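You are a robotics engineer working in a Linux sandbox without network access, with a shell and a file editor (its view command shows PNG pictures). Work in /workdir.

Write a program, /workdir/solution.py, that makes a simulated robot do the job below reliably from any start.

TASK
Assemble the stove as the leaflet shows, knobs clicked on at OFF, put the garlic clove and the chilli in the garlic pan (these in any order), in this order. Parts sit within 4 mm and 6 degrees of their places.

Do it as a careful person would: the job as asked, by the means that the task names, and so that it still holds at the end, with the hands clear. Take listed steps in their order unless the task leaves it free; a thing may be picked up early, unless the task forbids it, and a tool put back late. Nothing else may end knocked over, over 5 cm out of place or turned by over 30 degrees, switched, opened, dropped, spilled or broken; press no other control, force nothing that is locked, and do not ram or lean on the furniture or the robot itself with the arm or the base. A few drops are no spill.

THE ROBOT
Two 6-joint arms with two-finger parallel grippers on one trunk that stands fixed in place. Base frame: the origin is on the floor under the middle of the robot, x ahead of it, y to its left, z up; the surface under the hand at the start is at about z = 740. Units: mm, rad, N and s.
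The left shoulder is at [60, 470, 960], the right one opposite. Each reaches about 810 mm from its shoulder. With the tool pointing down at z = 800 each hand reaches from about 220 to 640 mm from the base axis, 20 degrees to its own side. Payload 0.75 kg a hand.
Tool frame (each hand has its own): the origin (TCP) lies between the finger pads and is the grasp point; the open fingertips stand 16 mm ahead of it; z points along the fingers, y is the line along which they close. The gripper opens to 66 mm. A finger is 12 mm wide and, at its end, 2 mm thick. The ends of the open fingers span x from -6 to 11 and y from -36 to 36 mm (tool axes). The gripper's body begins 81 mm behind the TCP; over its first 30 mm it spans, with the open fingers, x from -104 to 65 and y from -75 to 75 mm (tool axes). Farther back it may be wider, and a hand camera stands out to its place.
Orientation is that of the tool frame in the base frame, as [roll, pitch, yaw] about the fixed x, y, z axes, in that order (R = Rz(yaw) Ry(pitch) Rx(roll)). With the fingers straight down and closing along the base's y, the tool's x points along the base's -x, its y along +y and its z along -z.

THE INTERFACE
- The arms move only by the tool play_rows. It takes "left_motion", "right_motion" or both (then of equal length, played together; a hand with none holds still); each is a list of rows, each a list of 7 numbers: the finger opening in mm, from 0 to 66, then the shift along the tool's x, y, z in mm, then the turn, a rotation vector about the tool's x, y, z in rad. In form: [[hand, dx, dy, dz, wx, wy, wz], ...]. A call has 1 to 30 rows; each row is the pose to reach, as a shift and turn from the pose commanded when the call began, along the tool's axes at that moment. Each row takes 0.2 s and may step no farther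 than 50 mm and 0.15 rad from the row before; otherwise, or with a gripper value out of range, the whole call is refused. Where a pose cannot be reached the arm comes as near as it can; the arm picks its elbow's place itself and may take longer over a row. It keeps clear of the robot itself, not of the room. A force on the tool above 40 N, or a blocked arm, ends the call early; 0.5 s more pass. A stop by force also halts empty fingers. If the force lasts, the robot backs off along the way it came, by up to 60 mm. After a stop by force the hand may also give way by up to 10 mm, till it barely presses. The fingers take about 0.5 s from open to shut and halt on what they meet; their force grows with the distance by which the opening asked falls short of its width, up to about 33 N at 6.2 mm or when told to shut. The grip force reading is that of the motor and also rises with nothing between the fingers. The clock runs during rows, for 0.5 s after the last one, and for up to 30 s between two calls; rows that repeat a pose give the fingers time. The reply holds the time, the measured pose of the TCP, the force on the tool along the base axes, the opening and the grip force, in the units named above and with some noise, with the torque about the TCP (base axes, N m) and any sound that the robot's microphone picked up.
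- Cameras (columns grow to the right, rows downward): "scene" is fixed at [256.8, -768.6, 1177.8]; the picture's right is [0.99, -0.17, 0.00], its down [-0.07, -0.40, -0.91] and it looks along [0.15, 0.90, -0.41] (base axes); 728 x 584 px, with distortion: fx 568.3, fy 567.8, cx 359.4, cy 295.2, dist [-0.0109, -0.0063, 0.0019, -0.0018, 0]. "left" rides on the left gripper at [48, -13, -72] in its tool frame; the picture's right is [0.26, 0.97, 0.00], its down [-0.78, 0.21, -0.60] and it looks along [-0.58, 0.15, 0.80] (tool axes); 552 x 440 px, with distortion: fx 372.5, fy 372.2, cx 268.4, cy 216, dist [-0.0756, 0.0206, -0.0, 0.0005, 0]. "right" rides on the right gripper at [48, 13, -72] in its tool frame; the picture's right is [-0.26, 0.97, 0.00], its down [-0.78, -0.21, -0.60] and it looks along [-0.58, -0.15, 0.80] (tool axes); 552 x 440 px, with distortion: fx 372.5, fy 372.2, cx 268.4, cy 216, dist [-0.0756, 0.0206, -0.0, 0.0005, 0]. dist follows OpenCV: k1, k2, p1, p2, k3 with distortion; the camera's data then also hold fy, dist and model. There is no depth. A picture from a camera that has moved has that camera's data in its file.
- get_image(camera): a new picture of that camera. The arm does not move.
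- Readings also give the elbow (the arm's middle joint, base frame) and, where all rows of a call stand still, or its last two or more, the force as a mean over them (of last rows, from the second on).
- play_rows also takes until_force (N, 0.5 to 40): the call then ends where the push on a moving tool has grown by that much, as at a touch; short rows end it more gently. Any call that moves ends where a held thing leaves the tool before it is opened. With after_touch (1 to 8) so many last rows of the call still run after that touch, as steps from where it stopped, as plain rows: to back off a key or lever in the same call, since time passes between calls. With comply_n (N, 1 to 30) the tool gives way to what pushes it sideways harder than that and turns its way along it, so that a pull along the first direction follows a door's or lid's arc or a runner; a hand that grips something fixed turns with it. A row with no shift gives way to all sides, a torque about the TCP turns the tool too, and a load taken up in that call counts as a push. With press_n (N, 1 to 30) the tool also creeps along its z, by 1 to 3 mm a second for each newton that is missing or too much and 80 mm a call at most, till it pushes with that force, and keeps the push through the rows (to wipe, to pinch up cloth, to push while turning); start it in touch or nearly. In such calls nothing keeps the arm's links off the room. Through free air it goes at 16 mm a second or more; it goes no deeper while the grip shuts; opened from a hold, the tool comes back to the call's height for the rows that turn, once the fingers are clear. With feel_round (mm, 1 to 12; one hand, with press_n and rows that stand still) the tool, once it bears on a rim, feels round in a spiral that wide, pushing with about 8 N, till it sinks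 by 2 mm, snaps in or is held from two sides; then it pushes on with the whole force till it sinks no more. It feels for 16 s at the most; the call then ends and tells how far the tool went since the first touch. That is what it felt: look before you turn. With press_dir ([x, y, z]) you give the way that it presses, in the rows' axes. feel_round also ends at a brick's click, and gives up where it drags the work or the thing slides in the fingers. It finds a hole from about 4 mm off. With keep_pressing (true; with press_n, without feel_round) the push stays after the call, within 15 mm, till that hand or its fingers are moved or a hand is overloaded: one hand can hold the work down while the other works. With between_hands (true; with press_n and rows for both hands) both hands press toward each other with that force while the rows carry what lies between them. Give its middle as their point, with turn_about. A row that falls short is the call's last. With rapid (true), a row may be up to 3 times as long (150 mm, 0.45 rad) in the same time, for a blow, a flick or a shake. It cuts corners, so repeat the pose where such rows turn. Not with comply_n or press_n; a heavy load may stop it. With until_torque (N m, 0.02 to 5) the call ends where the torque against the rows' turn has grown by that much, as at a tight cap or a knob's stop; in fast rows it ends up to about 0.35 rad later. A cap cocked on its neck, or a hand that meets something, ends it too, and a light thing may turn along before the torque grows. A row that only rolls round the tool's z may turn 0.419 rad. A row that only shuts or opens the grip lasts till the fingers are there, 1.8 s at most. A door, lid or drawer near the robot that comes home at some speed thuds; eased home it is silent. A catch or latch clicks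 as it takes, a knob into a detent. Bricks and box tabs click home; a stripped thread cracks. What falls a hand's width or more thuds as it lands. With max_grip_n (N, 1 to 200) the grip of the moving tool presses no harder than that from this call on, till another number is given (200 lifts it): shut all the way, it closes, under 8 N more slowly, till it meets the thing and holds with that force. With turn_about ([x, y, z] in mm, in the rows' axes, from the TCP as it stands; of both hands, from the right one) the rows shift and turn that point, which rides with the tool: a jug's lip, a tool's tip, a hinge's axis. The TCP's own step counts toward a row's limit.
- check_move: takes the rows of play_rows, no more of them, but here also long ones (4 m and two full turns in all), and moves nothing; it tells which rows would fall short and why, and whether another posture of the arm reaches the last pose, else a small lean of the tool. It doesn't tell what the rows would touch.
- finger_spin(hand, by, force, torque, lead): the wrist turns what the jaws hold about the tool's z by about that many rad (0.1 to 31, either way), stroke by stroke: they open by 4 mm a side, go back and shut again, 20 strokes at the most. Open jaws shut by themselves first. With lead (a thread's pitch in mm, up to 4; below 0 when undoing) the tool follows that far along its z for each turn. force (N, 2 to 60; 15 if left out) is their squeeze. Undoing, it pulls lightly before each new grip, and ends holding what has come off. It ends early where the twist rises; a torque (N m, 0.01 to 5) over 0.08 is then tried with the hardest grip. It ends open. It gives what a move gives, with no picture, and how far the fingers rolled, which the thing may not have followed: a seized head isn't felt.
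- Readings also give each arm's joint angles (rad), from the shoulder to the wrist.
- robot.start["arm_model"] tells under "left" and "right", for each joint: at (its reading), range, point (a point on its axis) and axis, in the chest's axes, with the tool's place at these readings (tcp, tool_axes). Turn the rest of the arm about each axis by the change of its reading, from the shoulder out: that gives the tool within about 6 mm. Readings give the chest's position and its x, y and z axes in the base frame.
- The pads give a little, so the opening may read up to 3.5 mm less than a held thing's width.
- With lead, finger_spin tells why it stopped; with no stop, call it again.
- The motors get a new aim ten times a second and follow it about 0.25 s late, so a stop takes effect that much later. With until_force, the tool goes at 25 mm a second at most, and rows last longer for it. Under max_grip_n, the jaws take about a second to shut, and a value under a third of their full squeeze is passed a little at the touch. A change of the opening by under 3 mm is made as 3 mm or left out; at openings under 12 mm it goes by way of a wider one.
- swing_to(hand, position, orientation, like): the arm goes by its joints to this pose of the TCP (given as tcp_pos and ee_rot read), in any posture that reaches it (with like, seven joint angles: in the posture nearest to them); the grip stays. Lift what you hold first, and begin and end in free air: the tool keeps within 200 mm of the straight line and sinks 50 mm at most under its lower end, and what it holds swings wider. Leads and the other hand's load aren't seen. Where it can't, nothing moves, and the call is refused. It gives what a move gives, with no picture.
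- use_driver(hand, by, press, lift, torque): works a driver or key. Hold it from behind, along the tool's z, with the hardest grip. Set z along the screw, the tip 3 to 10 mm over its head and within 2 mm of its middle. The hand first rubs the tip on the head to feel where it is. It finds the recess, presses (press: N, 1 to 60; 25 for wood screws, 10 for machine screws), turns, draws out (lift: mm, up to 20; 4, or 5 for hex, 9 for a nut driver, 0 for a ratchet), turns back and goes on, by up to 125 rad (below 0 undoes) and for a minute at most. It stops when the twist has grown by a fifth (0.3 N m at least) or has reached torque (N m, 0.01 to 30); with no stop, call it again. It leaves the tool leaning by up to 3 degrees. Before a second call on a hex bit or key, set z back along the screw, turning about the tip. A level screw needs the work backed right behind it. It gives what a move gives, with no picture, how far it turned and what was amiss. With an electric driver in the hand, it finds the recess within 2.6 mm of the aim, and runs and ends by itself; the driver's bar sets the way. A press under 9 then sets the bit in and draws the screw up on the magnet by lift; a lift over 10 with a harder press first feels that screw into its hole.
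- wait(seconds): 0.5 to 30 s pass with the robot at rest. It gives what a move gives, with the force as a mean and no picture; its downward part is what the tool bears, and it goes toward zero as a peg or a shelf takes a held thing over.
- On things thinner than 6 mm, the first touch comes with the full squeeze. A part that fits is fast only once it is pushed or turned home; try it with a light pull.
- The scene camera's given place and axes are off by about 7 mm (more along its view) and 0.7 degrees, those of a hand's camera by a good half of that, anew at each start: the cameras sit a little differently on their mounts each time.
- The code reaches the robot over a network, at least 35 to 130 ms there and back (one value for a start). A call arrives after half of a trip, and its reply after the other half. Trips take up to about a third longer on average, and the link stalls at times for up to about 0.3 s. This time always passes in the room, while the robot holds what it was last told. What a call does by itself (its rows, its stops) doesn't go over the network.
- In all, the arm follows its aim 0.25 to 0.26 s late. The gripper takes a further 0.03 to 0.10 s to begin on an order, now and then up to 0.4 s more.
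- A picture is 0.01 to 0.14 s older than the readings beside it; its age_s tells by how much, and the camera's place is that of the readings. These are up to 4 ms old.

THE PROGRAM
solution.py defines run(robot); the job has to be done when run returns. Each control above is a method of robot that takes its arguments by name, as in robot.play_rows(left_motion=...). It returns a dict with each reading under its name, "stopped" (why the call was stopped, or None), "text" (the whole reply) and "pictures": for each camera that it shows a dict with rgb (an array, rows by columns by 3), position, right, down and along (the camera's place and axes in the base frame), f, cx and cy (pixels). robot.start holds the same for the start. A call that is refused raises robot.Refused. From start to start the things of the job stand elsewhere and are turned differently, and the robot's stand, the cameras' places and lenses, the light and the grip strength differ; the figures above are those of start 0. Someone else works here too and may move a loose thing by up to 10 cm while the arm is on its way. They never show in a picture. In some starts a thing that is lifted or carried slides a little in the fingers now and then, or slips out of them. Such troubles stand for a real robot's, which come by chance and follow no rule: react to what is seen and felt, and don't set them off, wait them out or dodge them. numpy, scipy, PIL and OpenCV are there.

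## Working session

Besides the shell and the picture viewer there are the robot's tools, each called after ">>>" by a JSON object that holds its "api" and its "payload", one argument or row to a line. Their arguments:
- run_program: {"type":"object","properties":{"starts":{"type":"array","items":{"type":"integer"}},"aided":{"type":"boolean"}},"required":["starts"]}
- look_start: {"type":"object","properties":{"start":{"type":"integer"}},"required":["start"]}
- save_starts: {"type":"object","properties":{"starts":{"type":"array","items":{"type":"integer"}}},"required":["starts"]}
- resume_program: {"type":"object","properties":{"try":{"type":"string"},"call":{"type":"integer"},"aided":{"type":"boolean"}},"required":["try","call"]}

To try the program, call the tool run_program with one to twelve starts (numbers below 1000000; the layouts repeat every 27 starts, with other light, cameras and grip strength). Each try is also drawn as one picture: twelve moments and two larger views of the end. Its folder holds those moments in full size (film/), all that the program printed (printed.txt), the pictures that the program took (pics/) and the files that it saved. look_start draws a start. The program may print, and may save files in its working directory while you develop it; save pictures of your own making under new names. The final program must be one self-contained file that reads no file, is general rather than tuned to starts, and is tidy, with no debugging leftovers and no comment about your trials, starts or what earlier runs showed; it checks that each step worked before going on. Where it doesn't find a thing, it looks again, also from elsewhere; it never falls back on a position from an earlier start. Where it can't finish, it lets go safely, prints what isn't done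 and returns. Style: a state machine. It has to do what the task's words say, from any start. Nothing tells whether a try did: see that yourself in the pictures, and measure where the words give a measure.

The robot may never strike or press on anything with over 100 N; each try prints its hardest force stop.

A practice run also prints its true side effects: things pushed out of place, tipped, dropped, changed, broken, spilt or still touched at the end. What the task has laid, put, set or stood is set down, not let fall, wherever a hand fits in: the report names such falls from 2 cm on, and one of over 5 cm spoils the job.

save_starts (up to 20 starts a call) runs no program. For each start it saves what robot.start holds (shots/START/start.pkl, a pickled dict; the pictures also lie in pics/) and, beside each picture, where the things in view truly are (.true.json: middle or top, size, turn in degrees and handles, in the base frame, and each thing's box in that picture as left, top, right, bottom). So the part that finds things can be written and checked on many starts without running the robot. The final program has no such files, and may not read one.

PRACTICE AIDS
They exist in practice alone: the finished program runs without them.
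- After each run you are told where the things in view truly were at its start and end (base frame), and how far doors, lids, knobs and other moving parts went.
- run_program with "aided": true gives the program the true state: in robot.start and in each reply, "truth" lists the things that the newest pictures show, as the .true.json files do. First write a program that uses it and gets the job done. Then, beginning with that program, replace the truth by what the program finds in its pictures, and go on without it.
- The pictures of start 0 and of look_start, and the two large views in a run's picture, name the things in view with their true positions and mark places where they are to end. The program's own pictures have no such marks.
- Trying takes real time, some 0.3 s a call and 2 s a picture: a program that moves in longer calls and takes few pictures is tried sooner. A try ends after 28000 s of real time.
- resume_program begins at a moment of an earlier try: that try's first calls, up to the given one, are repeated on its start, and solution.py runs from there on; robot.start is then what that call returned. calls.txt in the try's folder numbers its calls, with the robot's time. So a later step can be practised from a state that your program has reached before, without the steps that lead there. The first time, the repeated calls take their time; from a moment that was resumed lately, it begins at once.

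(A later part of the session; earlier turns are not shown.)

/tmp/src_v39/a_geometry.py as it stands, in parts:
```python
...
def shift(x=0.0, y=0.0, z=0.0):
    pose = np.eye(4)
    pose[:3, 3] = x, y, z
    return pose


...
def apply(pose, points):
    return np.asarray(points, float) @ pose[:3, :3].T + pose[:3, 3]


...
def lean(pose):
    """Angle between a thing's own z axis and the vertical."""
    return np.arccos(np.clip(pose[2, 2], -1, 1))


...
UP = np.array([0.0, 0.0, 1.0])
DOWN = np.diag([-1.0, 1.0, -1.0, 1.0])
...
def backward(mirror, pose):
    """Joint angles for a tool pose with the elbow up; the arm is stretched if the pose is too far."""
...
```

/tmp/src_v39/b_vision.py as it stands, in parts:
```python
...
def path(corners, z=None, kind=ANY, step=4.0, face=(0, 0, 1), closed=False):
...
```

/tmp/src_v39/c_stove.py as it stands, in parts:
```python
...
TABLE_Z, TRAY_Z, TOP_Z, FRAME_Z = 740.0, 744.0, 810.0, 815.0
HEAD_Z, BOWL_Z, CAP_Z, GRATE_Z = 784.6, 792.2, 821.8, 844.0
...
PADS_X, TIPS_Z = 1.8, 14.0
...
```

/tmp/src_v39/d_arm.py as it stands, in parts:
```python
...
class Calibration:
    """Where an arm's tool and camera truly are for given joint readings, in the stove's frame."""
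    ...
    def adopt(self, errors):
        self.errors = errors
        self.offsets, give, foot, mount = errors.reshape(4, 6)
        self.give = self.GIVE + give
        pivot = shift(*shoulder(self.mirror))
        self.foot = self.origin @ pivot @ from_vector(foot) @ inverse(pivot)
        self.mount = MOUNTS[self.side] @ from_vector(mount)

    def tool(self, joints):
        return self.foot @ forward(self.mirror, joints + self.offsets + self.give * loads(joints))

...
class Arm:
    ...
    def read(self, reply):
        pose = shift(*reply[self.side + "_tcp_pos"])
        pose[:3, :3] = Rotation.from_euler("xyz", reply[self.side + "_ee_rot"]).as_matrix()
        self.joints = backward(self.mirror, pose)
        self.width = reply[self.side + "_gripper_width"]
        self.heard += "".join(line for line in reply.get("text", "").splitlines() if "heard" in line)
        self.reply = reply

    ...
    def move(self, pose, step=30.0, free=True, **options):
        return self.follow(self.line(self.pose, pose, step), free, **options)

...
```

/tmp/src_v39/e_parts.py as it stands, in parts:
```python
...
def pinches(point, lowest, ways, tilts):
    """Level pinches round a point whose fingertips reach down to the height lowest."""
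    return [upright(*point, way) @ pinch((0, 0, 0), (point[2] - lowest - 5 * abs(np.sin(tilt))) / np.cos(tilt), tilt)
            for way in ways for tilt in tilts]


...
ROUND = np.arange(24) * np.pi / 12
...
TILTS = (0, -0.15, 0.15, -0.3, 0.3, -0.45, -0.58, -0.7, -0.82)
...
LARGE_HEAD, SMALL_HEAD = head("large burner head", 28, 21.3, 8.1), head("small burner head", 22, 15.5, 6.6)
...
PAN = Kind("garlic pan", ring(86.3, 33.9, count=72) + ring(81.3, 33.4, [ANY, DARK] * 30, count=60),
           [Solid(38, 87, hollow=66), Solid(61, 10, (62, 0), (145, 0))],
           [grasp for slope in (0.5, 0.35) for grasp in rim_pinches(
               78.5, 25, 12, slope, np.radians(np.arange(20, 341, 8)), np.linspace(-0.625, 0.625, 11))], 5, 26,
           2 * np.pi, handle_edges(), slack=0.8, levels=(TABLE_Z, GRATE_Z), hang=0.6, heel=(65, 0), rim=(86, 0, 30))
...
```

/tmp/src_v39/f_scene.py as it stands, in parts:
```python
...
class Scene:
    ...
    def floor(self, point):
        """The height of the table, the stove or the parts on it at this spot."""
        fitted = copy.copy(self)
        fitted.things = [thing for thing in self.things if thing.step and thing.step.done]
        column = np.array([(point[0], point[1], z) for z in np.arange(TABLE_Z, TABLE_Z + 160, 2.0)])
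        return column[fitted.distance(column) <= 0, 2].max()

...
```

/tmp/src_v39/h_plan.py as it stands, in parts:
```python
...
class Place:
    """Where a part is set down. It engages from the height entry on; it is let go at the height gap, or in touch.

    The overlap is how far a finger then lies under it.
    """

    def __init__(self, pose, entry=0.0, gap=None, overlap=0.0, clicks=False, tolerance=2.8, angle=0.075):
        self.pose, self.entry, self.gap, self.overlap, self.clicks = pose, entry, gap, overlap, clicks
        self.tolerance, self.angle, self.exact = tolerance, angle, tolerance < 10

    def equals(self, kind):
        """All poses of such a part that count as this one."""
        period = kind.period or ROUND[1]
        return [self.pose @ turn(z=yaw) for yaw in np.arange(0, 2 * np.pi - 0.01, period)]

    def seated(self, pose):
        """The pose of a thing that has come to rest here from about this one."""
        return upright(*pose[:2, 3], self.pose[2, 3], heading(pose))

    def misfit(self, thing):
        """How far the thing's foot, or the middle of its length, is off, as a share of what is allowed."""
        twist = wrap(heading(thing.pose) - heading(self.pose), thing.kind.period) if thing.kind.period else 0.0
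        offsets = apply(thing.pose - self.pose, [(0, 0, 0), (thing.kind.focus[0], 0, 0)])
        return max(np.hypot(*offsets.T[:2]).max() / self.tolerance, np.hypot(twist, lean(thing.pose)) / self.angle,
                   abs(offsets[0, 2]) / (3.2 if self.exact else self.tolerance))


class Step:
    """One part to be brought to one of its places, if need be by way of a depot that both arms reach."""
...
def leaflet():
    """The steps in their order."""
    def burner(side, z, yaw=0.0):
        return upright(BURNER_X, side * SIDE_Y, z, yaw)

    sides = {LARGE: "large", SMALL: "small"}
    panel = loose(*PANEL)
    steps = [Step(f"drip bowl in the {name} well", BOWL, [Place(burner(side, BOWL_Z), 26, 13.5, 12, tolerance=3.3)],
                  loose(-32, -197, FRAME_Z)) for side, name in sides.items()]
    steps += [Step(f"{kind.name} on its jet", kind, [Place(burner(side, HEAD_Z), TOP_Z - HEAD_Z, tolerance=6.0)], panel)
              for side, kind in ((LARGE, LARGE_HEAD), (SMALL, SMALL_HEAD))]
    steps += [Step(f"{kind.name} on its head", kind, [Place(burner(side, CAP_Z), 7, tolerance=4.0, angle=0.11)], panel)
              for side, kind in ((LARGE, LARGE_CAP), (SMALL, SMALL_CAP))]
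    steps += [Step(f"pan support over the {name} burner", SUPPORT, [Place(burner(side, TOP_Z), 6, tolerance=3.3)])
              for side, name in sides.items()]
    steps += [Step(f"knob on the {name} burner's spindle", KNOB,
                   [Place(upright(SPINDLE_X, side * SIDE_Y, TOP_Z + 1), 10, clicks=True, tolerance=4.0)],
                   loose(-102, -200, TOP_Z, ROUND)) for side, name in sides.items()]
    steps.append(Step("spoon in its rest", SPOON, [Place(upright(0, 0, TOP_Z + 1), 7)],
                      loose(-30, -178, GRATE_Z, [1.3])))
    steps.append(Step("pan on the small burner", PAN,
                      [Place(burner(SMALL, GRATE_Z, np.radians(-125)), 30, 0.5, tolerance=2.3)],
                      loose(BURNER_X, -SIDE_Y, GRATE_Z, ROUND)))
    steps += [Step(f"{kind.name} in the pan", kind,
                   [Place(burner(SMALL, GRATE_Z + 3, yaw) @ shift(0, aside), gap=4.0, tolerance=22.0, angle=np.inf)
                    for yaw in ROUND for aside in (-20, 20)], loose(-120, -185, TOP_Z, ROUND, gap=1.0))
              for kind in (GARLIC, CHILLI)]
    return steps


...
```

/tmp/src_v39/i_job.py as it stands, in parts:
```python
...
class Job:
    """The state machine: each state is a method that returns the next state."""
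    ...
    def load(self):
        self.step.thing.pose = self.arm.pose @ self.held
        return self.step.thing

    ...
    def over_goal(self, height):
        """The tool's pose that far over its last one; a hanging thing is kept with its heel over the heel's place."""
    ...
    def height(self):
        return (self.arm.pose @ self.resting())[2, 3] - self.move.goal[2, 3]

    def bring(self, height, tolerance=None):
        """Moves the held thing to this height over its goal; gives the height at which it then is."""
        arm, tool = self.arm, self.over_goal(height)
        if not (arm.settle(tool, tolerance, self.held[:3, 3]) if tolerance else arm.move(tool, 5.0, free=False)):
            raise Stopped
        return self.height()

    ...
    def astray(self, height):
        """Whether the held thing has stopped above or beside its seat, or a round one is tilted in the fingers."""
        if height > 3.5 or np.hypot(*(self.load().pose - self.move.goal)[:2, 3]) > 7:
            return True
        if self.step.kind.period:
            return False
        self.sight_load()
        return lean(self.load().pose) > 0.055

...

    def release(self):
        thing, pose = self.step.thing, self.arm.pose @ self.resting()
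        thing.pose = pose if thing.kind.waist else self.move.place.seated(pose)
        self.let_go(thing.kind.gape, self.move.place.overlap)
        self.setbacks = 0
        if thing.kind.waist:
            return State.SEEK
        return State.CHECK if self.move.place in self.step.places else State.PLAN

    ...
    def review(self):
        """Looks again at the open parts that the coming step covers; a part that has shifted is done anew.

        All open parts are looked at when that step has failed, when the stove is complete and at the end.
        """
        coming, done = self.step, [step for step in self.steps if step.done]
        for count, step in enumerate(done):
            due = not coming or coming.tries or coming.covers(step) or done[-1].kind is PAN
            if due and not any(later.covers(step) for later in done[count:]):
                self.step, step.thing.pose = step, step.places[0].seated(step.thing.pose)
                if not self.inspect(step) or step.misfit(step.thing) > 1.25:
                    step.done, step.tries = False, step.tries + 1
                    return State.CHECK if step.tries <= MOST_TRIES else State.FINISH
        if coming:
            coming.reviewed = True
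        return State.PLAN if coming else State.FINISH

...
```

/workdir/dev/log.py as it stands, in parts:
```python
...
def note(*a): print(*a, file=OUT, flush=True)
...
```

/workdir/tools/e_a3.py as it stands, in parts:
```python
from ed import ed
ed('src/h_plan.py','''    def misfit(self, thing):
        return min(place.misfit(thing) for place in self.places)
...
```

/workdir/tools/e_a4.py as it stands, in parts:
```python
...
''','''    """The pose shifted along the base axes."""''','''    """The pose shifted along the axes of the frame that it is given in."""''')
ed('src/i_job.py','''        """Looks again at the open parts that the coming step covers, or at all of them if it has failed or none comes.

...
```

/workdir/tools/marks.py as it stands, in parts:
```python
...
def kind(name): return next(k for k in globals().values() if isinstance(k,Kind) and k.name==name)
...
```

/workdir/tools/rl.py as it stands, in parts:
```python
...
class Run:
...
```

```bash
cd /workdir/tools && cat > t121.py <<'E'
from rl import *
import os
rows=[]
for d in sorted(glob.glob('/workdir/runs/0*_start*')):
    n0=int(d.split('/')[-1][:3]); st=int(d.split('start')[1])
    if n0<28 or not os.path.exists(d+'/log.pkl'): continue
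    try: r=Run(f'{n0}_{st}')
    except Exception as e: continue
    cal=[e for e in r.log if e['t']=='cal']
    if not cal: continue
    C={}
    for s in('left','right'):
        c=Calibration(s); c.origin=cal[0][s][0]; c.adopt(cal[0][s][1]); C[s]=c
    shut={'left':None,'right':None}
    for n in sorted(r.calls):
        c=r.calls[n]; o=c['o']; kw=c['kw']
        for s in('left','right'):
            m=kw.get(s+'_motion')
            if not m: continue
            pose=shift(*o[s+'_tcp_pos']); pose[:3,:3]=Rotation.from_euler('xyz',o[s+'_ee_rot']).as_matrix()
            T=C[s].tool(backward(C[s].mirror,pose)); tip=apply(T,(PADS_X,0,TIPS_Z))
            if m[-1][0]==0:
                if shut[s] is None: shut[s]=[]
                shut[s].append((tip,o[s+'_gripper_width']))
            elif shut[s] is not None:
                w=shut[s][-1][1]
                if w>38 and np.hypot(tip[0]-35,abs(tip[1])-130)<15 and tip[2]<818:
                    low=min(t[2] for t,_ in shut[s] if np.hypot(t[0]-35,abs(t[1])-130)<20)
                    rows.append((tip[2],low,n0,st,n,s,w,o[s+'_gripper_width'],np.degrees(lean(T@DOWN))))
                shut[s]=None
rows.sort()
z=np.array([r[0] for r in rows]); print(len(z),np.percentile(z,[0,2,5,25,50,75,95,100]).round(1))
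for r in rows[:20]: print('release %.1f lowest %.1f run %d_%d #%d %s w %.1f -> %.1f lean %.0f'%r)
E
python3 t121.py; sed -n 48,62p ../src/c_stove.py; grep -n "FINGER_BODY" ../src/*.py | head -3
```

```text
151 [800.3 803.2 803.8 805.8 807.1 809.1 814.5 817.9]
release 800.3 lowest 802.3 run 38_207 #218 left w 55.0 -> 66.0 lean 8
release 802.5 lowest 803.0 run 34_144 #210 left w 55.2 -> 66.1 lean 0
release 802.9 lowest 807.0 run 34_142 #253 left w 43.7 -> 57.6 lean 1
release 803.2 lowest 803.6 run 38_226 #208 left w 55.9 -> 65.8 lean 1
release 803.3 lowest 805.6 run 34_151 #209 left w 53.9 -> 65.8 lean 8
release 803.6 lowest 805.7 run 37_169 #145 left w 43.5 -> 57.5 lean 1
release 803.6 lowest 807.0 run 33_121 #270 left w 42.5 -> 57.5 lean 1
release 803.8 lowest 805.7 run 35_171 #196 left w 55.5 -> 65.4 lean 1
release 803.9 lowest 805.1 run 37_185 #87 left w 55.2 -> 66.0 lean 1
release 803.9 lowest 805.1 run 33_120 #202 left w 55.8 -> 65.7 lean 8
release 804.2 lowest 805.8 run 37_147 #96 left w 55.6 -> 65.7 lean 8
release 804.2 lowest 806.5 run 33_117 #245 left w 43.5 -> 57.6 lean 1
release 804.3 lowest 806.6 run 37_112 #93 left w 55.8 -> 65.8 lean 1
release 804.3 lowest 806.3 run 38_195 #252 left w 42.3 -> 58.1 lean 1
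release 804.3 lowest 806.8 run 38_226 #259 left w 43.6 -> 57.6 lean 1
release 804.4 lowest 806.2 run 38_208 #204 left w 54.6 -> 65.5 lean 1
release 804.6 lowest 806.3 run 33_128 #220 left w 55.9 -> 65.7 lean 0
release 804.6 lowest 806.2 run 35_159 #194 left w 55.9 -> 65.8 lean 1
release 804.6 lowest 806.0 run 33_124 #195 left w 53.8 -> 65.8 lean 8
release 804.8 lowest 805.3 run 33_117 #608 left w 41.8 -> 57.8 lean 1
WELL = path(circle(68.2, TOP_Z), kind=DARK, step=6.5, closed=True)
STOVE = OUTLINE + WELL.at(shift(BURNER_X, SIDE_Y)) + WELL.at(shift(BURNER_X, -SIDE_Y))

OPEN = 66.0
PADS_X, TIPS_Z = 1.8, 14.0
MOUNTS = {"left": from_vector(np.array([47.2, -12.65, -72.95, -0.5439, -0.4186, 1.2643])),
          "right": from_vector(np.array([47.1, 12.65, -72.25, -0.4483, -0.5823, 1.7593]))}
FINGER_OUTLINE = np.array([(12.0, 11.8, -6.4), (7.4, 1.2, 16.8), (-2.8, 0.9, 16.1), (-16.4, 4.5, -23.4)])
FINGER_HULL = np.r_[FINGER_OUTLINE, [(19, 28, -40), (19, 5, -40), (-23, 6, -42), (-23, 30, -42), (29, 7, -62),
                                     (29, 28, -62), (-28, 9, -75), (-28, 28, -75)]]


def finger_pair(points, opening):
    return [(points + [0, opening / 2, 0]) * [1, side, 1] for side in (1, -1)]

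../src/f_scene.py:9:FINGER_BODY = np.array([(-2, 1, 14), (8, 1, 14), (3, 3, 14), (-8, 2, 0), (12, 2, 0), (3, 10, 0), (-15, 3, -20),
../src/f_scene.py:69:    return np.concatenate(finger_pair(FINGER_BODY, opening))
```

```bash
cd /workdir/tools && timeout 500 python3 jumps.py 22 | grep -E "bowl|support" | head -30
```

```text
23 11 #187 drip bowl [-170. -225.  790.] -> [-164.  -95.  113.] dyaw -19.0 tilt 80 far 155 play_rows 
23 11 #188 drip bowl [-164.  -95.  113.] -> [-267.   63.   55.] dyaw 112.0 tilt 49 far 158 play_rows 
23 11 #189 drip bowl [-267.   63.   55.] -> [-280.   30.   23.] dyaw 120.0 tilt 11 far 191 play_rows 200.0
23 11 #190 drip bowl [-280.   30.   23.] -> [-279.   31.   18.] dyaw 25.0 tilt 5 far 216 play_rows 
23 11 #191 drip bowl [-279.   31.   18.] -> [-279.   31.   13.] dyaw 0.0 tilt 0 far 216 play_rows 
29 114 #254 drip bowl [ 36. 127. 805.] -> [ 26. 134. 811.] dyaw 2.0 tilt 6 far 256 play_rows 
29 114 #468 drip bowl [  31. -122.  811.] -> [  27. -115.  811.] dyaw 2.0 tilt 5 far 309 play_rows 
33 117 #817 drip bowl [ 35. 128. 805.] -> [ 33. 129. 805.] dyaw -17.0 tilt 0 far 343 play_rows 
33 122 #200 drip bowl [  37. -127.  805.] -> [  35. -127.  805.] dyaw 24.0 tilt 0 far 256 play_rows 
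33 124 #237 drip bowl [ 36. 128. 805.] -> [-40. 290. 811.] dyaw 144.0 tilt 164 far 255 play_rows 
33 124 #238 drip bowl [-40. 290. 811.] -> [-22. 324. 776.] dyaw 6.0 tilt 176 far 423 play_rows 
33 127 #303 drip bowl [  38. -128.  805.] -> [  34. -133.  805.] dyaw -1.0 tilt 0 far 256 play_rows 200.0
34 141 #484 drip bowl [  36. -128.  805.] -> [  34. -132.  805.] dyaw 8.0 tilt 0 far 135 play_rows 200
38 207 #470 drip bowl [ 34. 128. 805.] -> [ 33. 134. 805.] dyaw -10.0 tilt 0 far 164 play_rows 
38 207 #470 pan support [ 36. 130. 827.] -> [ 22. 142. 838.] dyaw 28.0 tilt 3 far 154 play_rows 
38 207 #470 pan support [  36. -129.  827.] -> [  35. -123.  827.] dyaw 1.0 tilt 0 far 134 play_rows 
38 207 #471 pan support [ 22. 142. 838.] -> [ 23. 142. 834.] dyaw 1.0 tilt 1 far 154 play_rows 200
```

View /tmp/s_2002.png

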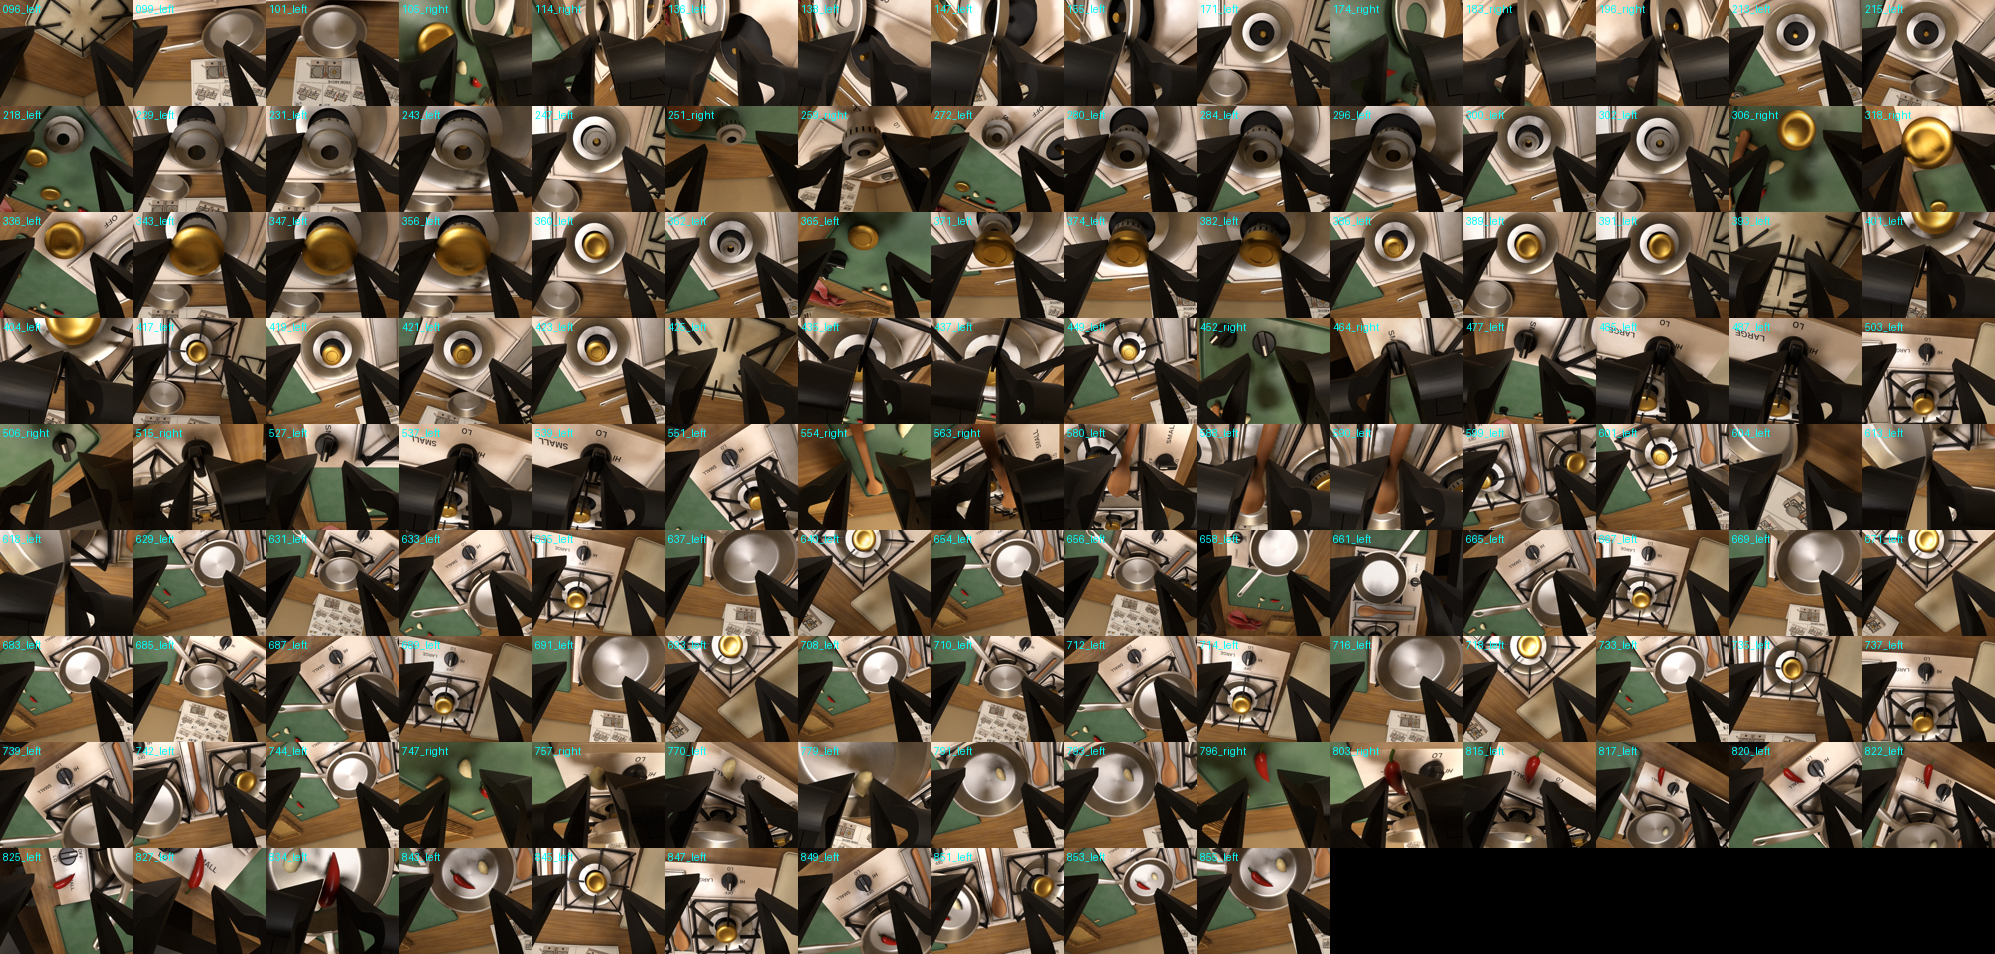

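View /tmp/s_7007.png

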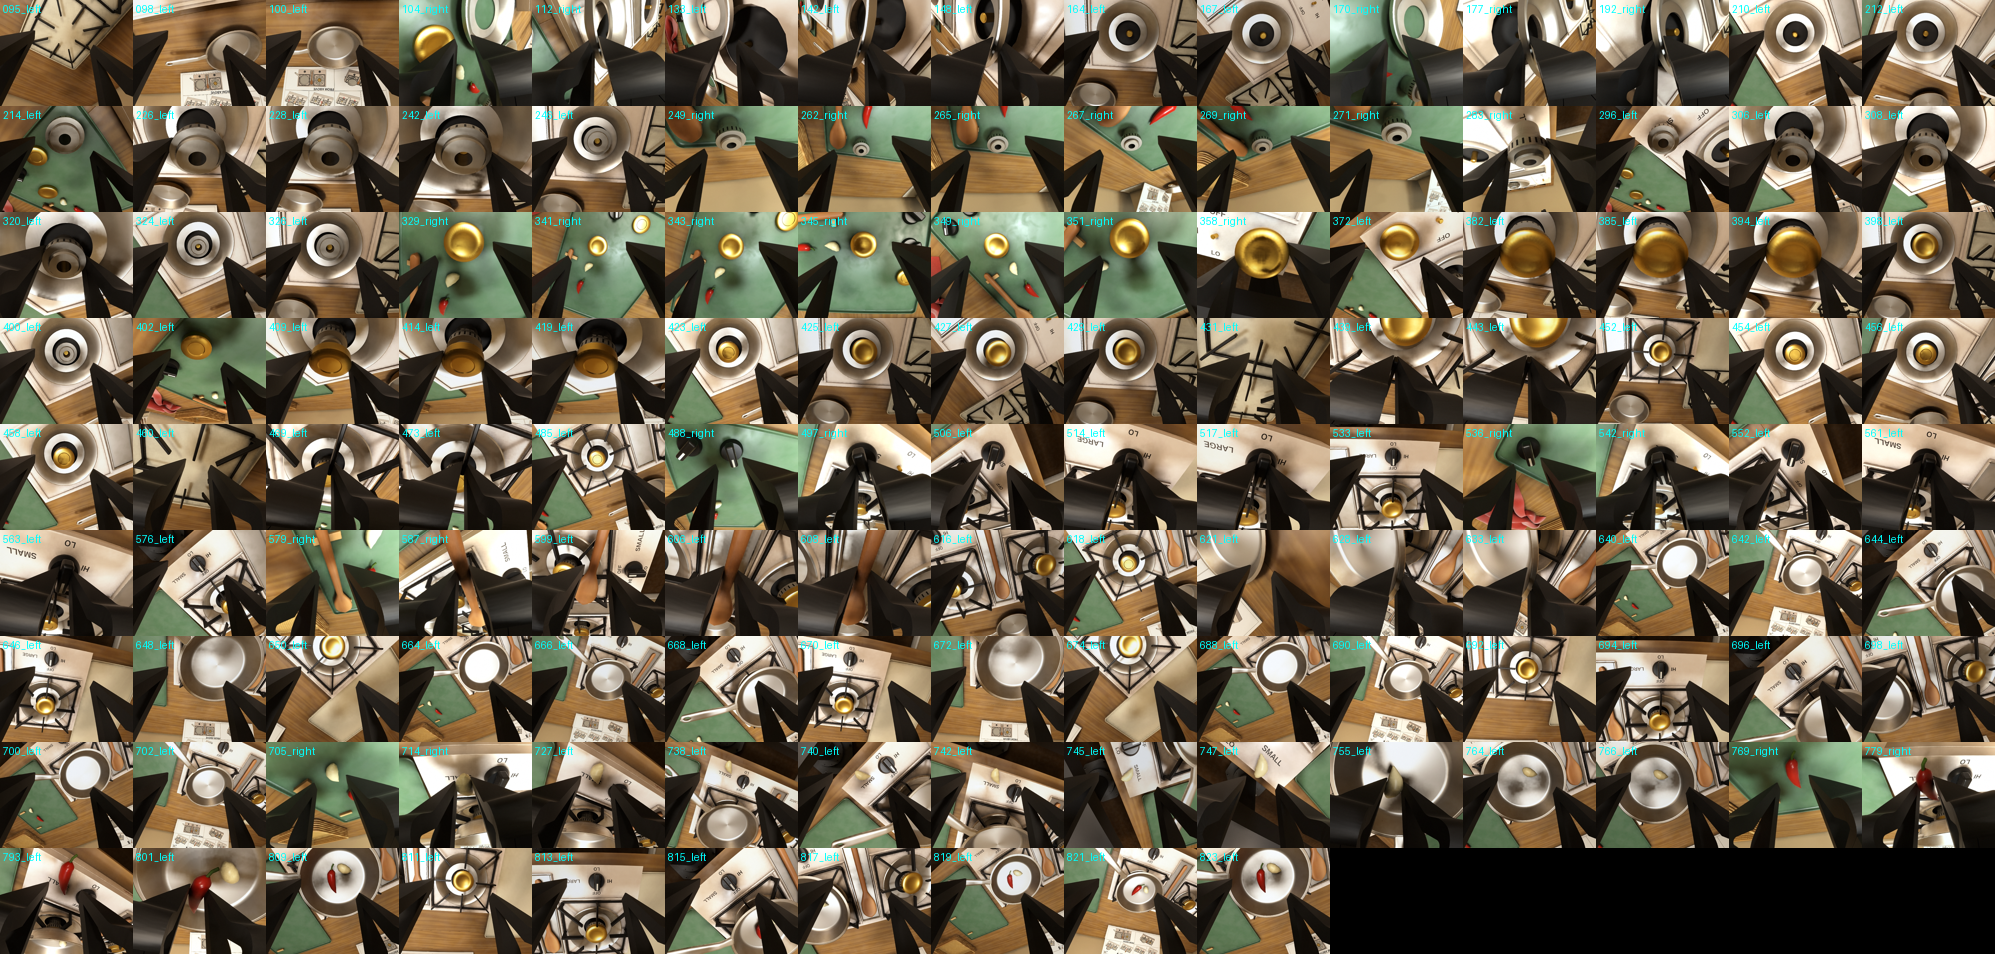

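View /tmp/s_5005.png

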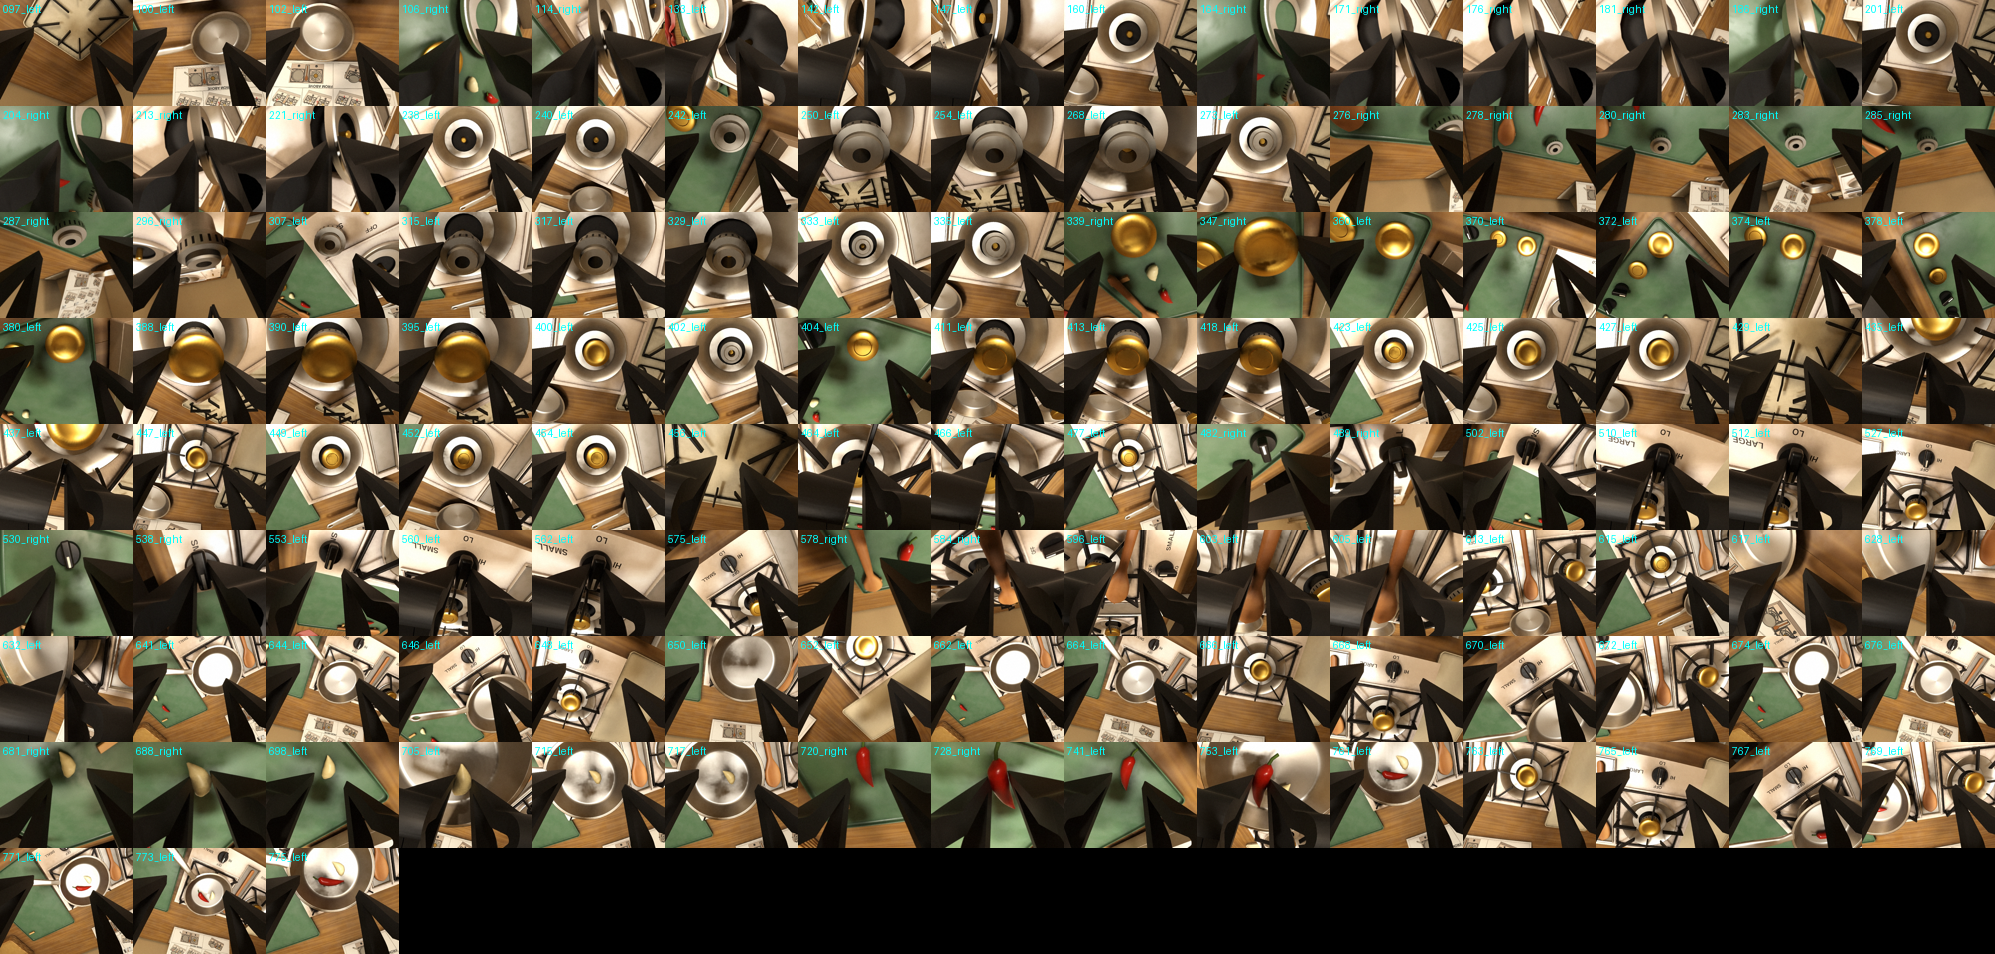

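```bash
cd /workdir && cat dev/upto.py dev/caps.py && python3 - <<'E'
def sub(f,a,b):
    s=open(f).read(); assert s.count(a)==1,(f,a,s.count(a)); open(f,'w').write(s.replace(a,b))
h='src/h_plan.py'; j='src/i_job.py'
sub(h,'''    The overlap is how far a finger then lies under it.
    """

    def __init__(self, pose, entry=0.0, gap=None, overlap=0.0, clicks=False, tolerance=2.8, angle=0.075):
        self.pose, self.entry, self.gap, self.overlap, self.clicks = pose, entry, gap, overlap, clicks
        self.tolerance, self.angle, self.exact = tolerance, angle, tolerance < 10
''','''    The overlap is how far a finger then lies under it. Below the floor, opening fingers would catch on another part.
    """

    def __init__(self, pose, entry=0.0, gap=None, overlap=0.0, floor=0.0, clicks=False, tolerance=2.8, angle=0.075):
        self.pose, self.entry, self.gap, self.overlap, self.floor = pose, entry, gap, overlap, floor
        self.clicks, self.tolerance, self.angle, self.exact = clicks, tolerance, angle, tolerance < 10
''')
sub(h,'''    steps += [Step(f"{kind.name} on its jet", kind, [Place(burner(side, HEAD_Z), TOP_Z - HEAD_Z, tolerance=6.0)], panel)
''','''    steps += [Step(f"{kind.name} on its jet", kind,
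                   [Place(burner(side, HEAD_Z), TOP_Z - HEAD_Z, floor=BOWL_Z + 7, tolerance=6.0)], panel)
''')
sub(j,'''    def bring(self, height, tolerance=None):
        """Moves the held thing to this height over its goal; gives the height at which it then is."""
        arm, tool = self.arm, self.over_goal(height)
''','''    def lowest(self):
        """The height over its goal to which the held thing can go with the fingertips above its place's floor."""
        return self.move.place.floor - apply(self.over_goal(0.0), TIPS_Z * UP)[2]

    def bring(self, height, tolerance=None):
        """Moves the held thing to this height over its goal; gives the height at which it then is."""
        arm, tool = self.arm, self.over_goal(max(height, self.lowest()))
''')
sub(j,'''        if height > 3.5 or np.hypot(*(self.load().pose - self.move.goal)[:2, 3]) > 7:
''','''        if height > max(self.lowest(), 0) + 3.5 or np.hypot(*(self.load().pose - self.move.goal)[:2, 3]) > 7:
''')
sub(j,'''    def release(self):
        thing, pose''','''    def release(self):
        if self.height() < self.lowest() - 2:
            self.bring(self.lowest())
        thing, pose''')
sub(j,'''        All open parts are looked at when that step has failed, when the stove is complete and at the end.
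''','''        All open parts are looked at when that step has failed, after the heads, after the pan and at the end.
''')
sub(j,"done[-1].kind is PAN\n","done[-1].kind in (SMALL_HEAD, PAN)\n")
E
cat > dev/deep.py <<'E'
for _k in (LARGE_HEAD, SMALL_HEAD): _k.grasps = pinches((0, 0, 31), 9, ROUND, TILTS)
def tweak(job): del job.steps[5:]
_rel = Job.release
def release(self):
    if self.move.place.floor: note("   RELEASE tips %.1f height %.1f lowest %.1f" % (apply(self.arm.pose, TIPS_Z * UP)[2], self.height(), self.lowest()))
    return _rel(self)
Job.release = release
E
./build.sh trace deep; awk 'length>120' src/*.py
```

```text
def _missing(self):
    kinds = [step.kind for step in self.steps]
    known = [thing.kind.name for thing in self.scene.things if thing.headed]
    return [kind for kind in dict.fromkeys(kinds) if known.count(kind.name) < kinds.count(kind)]
def tweak(job): job.steps = job.steps[:8]
def _missing(self):
    kinds = [step.kind for step in leaflet()]
    known = [thing.kind for thing in self.scene.things if thing.headed]
    return [kind for kind in dict.fromkeys(kinds) if known.count(kind) < kinds.count(kind) and kind is not PAN and kind is not SUPPORT]
Job.missing = _missing
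def tweak(job): job.steps = [job.steps[k] for k in (2, 3, 4, 5)]
RNG = np.random.default_rng(int(time.time() * 1000)); CYC = {}
_set_down = Job.set_down
def set_down(self):
    if "cap" in self.step.name and self.move.place.exact:
        a = RNG.uniform(0, 6.28); d = RNG.uniform(1.2, 3.2) * (self.setbacks == 0)
        self.move.goal = moved(self.move.place.pose @ turn(z=heading(self.move.goal)), (d * np.cos(a), d * np.sin(a), 0)); note("OFFSET %.1f along tool" % d, self.arm.pose[:3, :3].T[:2] @ [np.cos(a), np.sin(a), 0])
    return _set_down(self)
Job.set_down = set_down
_check = Job.check
def check(self):
    r = _check(self); s = self.step
    if "cap" in s.name and s.done:
        CYC[s] = CYC.get(s, 0) + 1
        if CYC[s] < (6 if "large" in s.name else 4): s.done = False; s.tries = 0; s.picks = []
    return r
Job.check = check
wrapm("astray", lambda s, n, r, h: note("   #%d RIDES" % ROBOT.n, r, "h %.1f lean %.1f" % (h, np.degrees(lean(s.load().pose))), true_of(s.step.thing)))
2136 solution.py
```

>>> {"api": "run_program", "payload": {
  "starts": [1001,2,11,19],
  "aided": true
}}

```text
start 1001: the program ran to its end; ended at 531 s after 289 calls; force stops 0; side effects: none; picture: runs/042_start1001/film.png
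truly, at the start (base frame, mm): table stove body middle [367.0, 240.0, 780.0], turned -90.0 degrees; drip bowl middle [580.0, -125.0, 757.0], turned -90.0 degrees; large burner cap middle [385.0, -242.0, 749.0], turned -90.0 degrees; pan support middle [564.0, 619.0, 761.0], turned -94.0 degrees; drip bowl middle [408.0, -125.0, 757.0], turned -90.0 degrees; small burner head middle [620.0, -245.0, 766.0], turned -90.0 degrees; small burner cap middle [283.0, -160.0, 749.0], turned -90.0 degrees; pan support middle [357.0, 632.0, 761.0], turned -94.0 degrees; stirring spoon middle [531.0, -308.0, 757.0], turned -90.0 degrees; garlic pan middle [662.0, 205.0, 770.0], turned -91.0 degrees; stove knob middle [283.0, -235.0, 756.0], turned -65.0 degrees; stove knob middle [283.0, -300.0, 756.0], turned -130.0 degrees; garlic clove middle [456.0, -245.0, 753.0], turned -20.0 degrees; pan top [663.0, 269.0, 744.0], turned -91.0 degrees; chilli middle [541.0, -244.0, 752.0], turned 5.0 degrees; burner parts tray middle [455.0, -190.0, 746.0], turned -90.0 degrees
truly, at the end (base frame, mm): table stove body middle [367.0, 240.0, 780.0], turned -90.0 degrees; drip bowl middle [403.0, 367.0, 805.0], turned -33.0 degrees; large burner cap middle [402.0, 369.0, 827.0], turned -15.0 degrees; pan support middle [564.0, 619.0, 761.0], turned -94.0 degrees; drip bowl middle [401.0, 112.0, 805.0], turned -105.0 degrees; small burner head middle [401.0, 110.0, 807.0], turned -33.0 degrees; small burner cap middle [283.0, -160.0, 749.0], turned -90.0 degrees; pan support middle [357.0, 632.0, 761.0], turned -94.0 degrees; stirring spoon middle [531.0, -308.0, 757.0], turned -90.0 degrees; garlic pan middle [662.0, 205.0, 770.0], turned -91.0 degrees; stove knob middle [283.0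, -235.0, 756.0], turned -65.0 degrees; stove knob middle [283.0, -300.0, 756.0], turned -130.0 degrees; garlic clove middle [456.0, -245.0, 753.0], turned -20.0 degrees; pan top [663.0, 269.0, 744.0], turned -91.0 degrees; chilli middle [541.0, -244.0, 752.0], turned 5.0 degrees; dishcloth middle [364.0, -553.0, 753.0], its own corners [[505.0, -520.0, 741.0], [444.0, -665.0, 741.0], [248.0, -548.0, 741.0], [300.0, -392.0, 741.0]], 41% lying open
All done.

start 2: the program ran to its end; ended at 551 s after 298 calls; force stops 0; side effects: none; picture: runs/042_start2/film.png
truly, at the start (base frame, mm): table stove body middle [367.0, 240.0, 780.0], turned -90.0 degrees; drip bowl middle [580.0, -125.0, 757.0], turned -90.0 degrees; large burner head middle [283.0, -80.0, 766.0], turned -90.0 degrees; large burner cap middle [385.0, -242.0, 749.0], turned -90.0 degrees; pan support middle [564.0, 619.0, 761.0], turned -94.0 degrees; drip bowl middle [408.0, -125.0, 757.0], turned -90.0 degrees; small burner head middle [620.0, -245.0, 766.0], turned -90.0 degrees; small burner cap middle [283.0, -160.0, 749.0], turned -90.0 degrees; pan support middle [357.0, 632.0, 761.0], turned -94.0 degrees; stirring spoon middle [531.0, -308.0, 757.0], turned -90.0 degrees; garlic pan middle [662.0, 205.0, 770.0], turned -91.0 degrees; stove knob middle [283.0, -235.0, 756.0], turned -65.0 degrees; stove knob middle [283.0, -300.0, 756.0], turned -130.0 degrees; garlic clove middle [456.0, -245.0, 753.0], turned -20.0 degrees; pan top [663.0, 269.0, 744.0], turned -91.0 degrees; chilli middle [541.0, -244.0, 752.0], turned 5.0 degrees
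truly, at the end (base frame, mm): table stove body middle [367.0, 240.0, 780.0], turned -90.0 degrees; drip bowl middle [403.0, 367.0, 805.0], turned -32.0 degrees; large burner head middle [403.0, 369.0, 807.0], turned -30.0 degrees; large burner cap middle [404.0, 369.0, 827.0], turned -15.0 degrees; pan support middle [564.0, 619.0, 761.0], turned -94.0 degrees; drip bowl middle [403.0, 108.0, 805.0], turned -108.0 degrees; small burner head middle [401.0, 109.0, 807.0], turned -30.0 degrees; small burner cap middle [283.0, -160.0, 749.0], turned -90.0 degrees; pan support middle [357.0, 632.0, 761.0], turned -94.0 degrees; stirring spoon middle [531.0, -308.0, 757.0], turned -90.0 degrees; garlic pan middle [662.0, 205.0, 770.0], turned -91.0 degrees; stove knob middle [283.0, -235.0, 756.0], turned -65.0 degrees; stove knob middle [283.0, -300.0, 756.0], turned -130.0 degrees; garlic clove middle [456.0, -245.0, 753.0], turned -20.0 degrees; pan top [663.0, 269.0, 744.0], turned -91.0 degrees; chilli middle [541.0, -244.0, 752.0], turned 5.0 degrees
All done.

start 11: the program ran to its end; ended at 525 s after 299 calls; force stops 0; side effects: none; picture: runs/042_start11/film.png
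truly, at the start (base frame, mm): table stove body middle [429.0, 275.0, 780.0], turned -91.0 degrees; drip bowl middle [630.0, -75.0, 757.0], turned -90.0 degrees; large burner head middle [333.0, -30.0, 766.0], turned -90.0 degrees; large burner cap middle [435.0, -192.0, 749.0], turned -90.0 degrees; pan support middle [611.0, 653.0, 761.0], turned -92.0 degrees; drip bowl middle [458.0, -75.0, 757.0], turned -90.0 degrees; small burner head middle [670.0, -195.0, 766.0], turned -90.0 degrees; small burner cap middle [333.0, -110.0, 749.0], turned -90.0 degrees; pan support middle [403.0, 662.0, 761.0], turned -92.0 degrees; stirring spoon middle [581.0, -258.0, 757.0], turned -90.0 degrees; garlic pan middle [708.0, 214.0, 770.0], turned -91.0 degrees; stove knob middle [333.0, -185.0, 756.0], turned -65.0 degrees; stove knob middle [333.0, -250.0, 756.0], turned -130.0 degrees; garlic clove middle [506.0, -195.0, 753.0], turned -20.0 degrees; pan top [709.0, 278.0, 744.0], turned -91.0 degrees; chilli middle [591.0, -193.0, 752.0], turned 5.0 degrees
truly, at the end (base frame, mm): table stove body middle [429.0, 275.0, 780.0], turned -91.0 degrees; drip bowl middle [465.0, 403.0, 805.0], turned -30.0 degrees; large burner cap middle [466.0, 405.0, 827.0], turned -165.0 degrees; pan support middle [611.0, 653.0, 761.0], turned -92.0 degrees; drip bowl middle [463.0, 147.0, 805.0], turned -104.0 degrees; small burner head middle [462.0, 145.0, 807.0], turned -28.0 degrees; small burner cap middle [333.0, -110.0, 749.0], turned -90.0 degrees; pan support middle [403.0, 662.0, 761.0], turned -92.0 degrees; stirring spoon middle [581.0, -258.0, 757.0], turned -90.0 degrees; garlic pan middle [708.0, 214.0, 770.0], turned -91.0 degrees; stove knob middle [333.0,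 -185.0, 756.0], turned -65.0 degrees; stove knob middle [333.0, -250.0, 756.0], turned -130.0 degrees; pan top [709.0, 278.0, 744.0], turned -91.0 degrees; chilli middle [591.0, -193.0, 752.0], turned 5.0 degrees; dishcloth middle [414.0, -503.0, 753.0], its own corners [[555.0, -469.0, 741.0], [495.0, -614.0, 741.0], [299.0, -498.0, 741.0], [350.0, -342.0, 741.0]], 41% lying open; grate tray middle [507.0, 657.0, 746.0], turned -92.0 degrees
All done.

start 19: the program ran to its end; ended at 552 s after 297 calls; force stops 0; side effects: none; picture: runs/042_start19/film.png
truly, at the start (base frame, mm): table stove body middle [432.0, 283.0, 780.0], turned -89.0 degrees; drip bowl middle [628.0, -93.0, 757.0], turned -94.0 degrees; large burner head middle [335.0, -29.0, 766.0], turned -94.0 degrees; large burner cap middle [426.0, -198.0, 749.0], turned -94.0 degrees; pan support middle [597.0, 675.0, 761.0], turned -95.0 degrees; drip bowl middle [457.0, -82.0, 757.0], turned -94.0 degrees; small burner head middle [661.0, -216.0, 766.0], turned -94.0 degrees; small burner cap middle [330.0, -109.0, 749.0], turned -94.0 degrees; pan support middle [390.0, 692.0, 761.0], turned -95.0 degrees; stirring spoon middle [567.0, -273.0, 757.0], turned -94.0 degrees; garlic pan middle [709.0, 250.0, 770.0], turned -94.0 degrees; stove knob middle [325.0, -184.0, 756.0], turned -69.0 degrees; stove knob middle [321.0, -249.0, 756.0], turned -134.0 degrees; garlic clove middle [496.0, -205.0, 753.0], turned -24.0 degrees; pan top [713.0, 314.0, 744.0], turned -94.0 degrees; chilli middle [582.0, -209.0, 752.0], turned 1.0 degrees
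truly, at the end (base frame, mm): table stove body middle [432.0, 283.0, 780.0], turned -89.0 degrees; drip bowl middle [465.0, 412.0, 805.0], turned -34.0 degrees; large burner head middle [465.0, 414.0, 807.0], turned -30.0 degrees; large burner cap middle [465.0, 413.0, 827.0], turned -170.0 degrees; pan support middle [597.0, 675.0, 761.0], turned -95.0 degrees; drip bowl middle [470.0, 156.0, 805.0], turned -112.0 degrees; small burner head middle [470.0, 154.0, 807.0], turned -36.0 degrees; small burner cap middle [330.0, -109.0, 749.0], turned -94.0 degrees; pan support middle [390.0, 692.0, 761.0], turned -95.0 degrees; stirring spoon middle [567.0, -273.0, 757.0], turned -94.0 degrees; garlic pan middle [709.0, 250.0, 770.0], turned -94.0 degrees; stove knob middle [325.0, -184.0, 756.0], turned -69.0 degrees; stove knob middle [321.0, -249.0, 756.0], turned -134.0 degrees; garlic clove middle [496.0, -205.0, 753.0], turned -24.0 degrees; pan top [713.0, 314.0, 744.0], turned -94.0 degrees; chilli middle [582.0, -209.0, 752.0], turned 1.0 degrees
All done.
```

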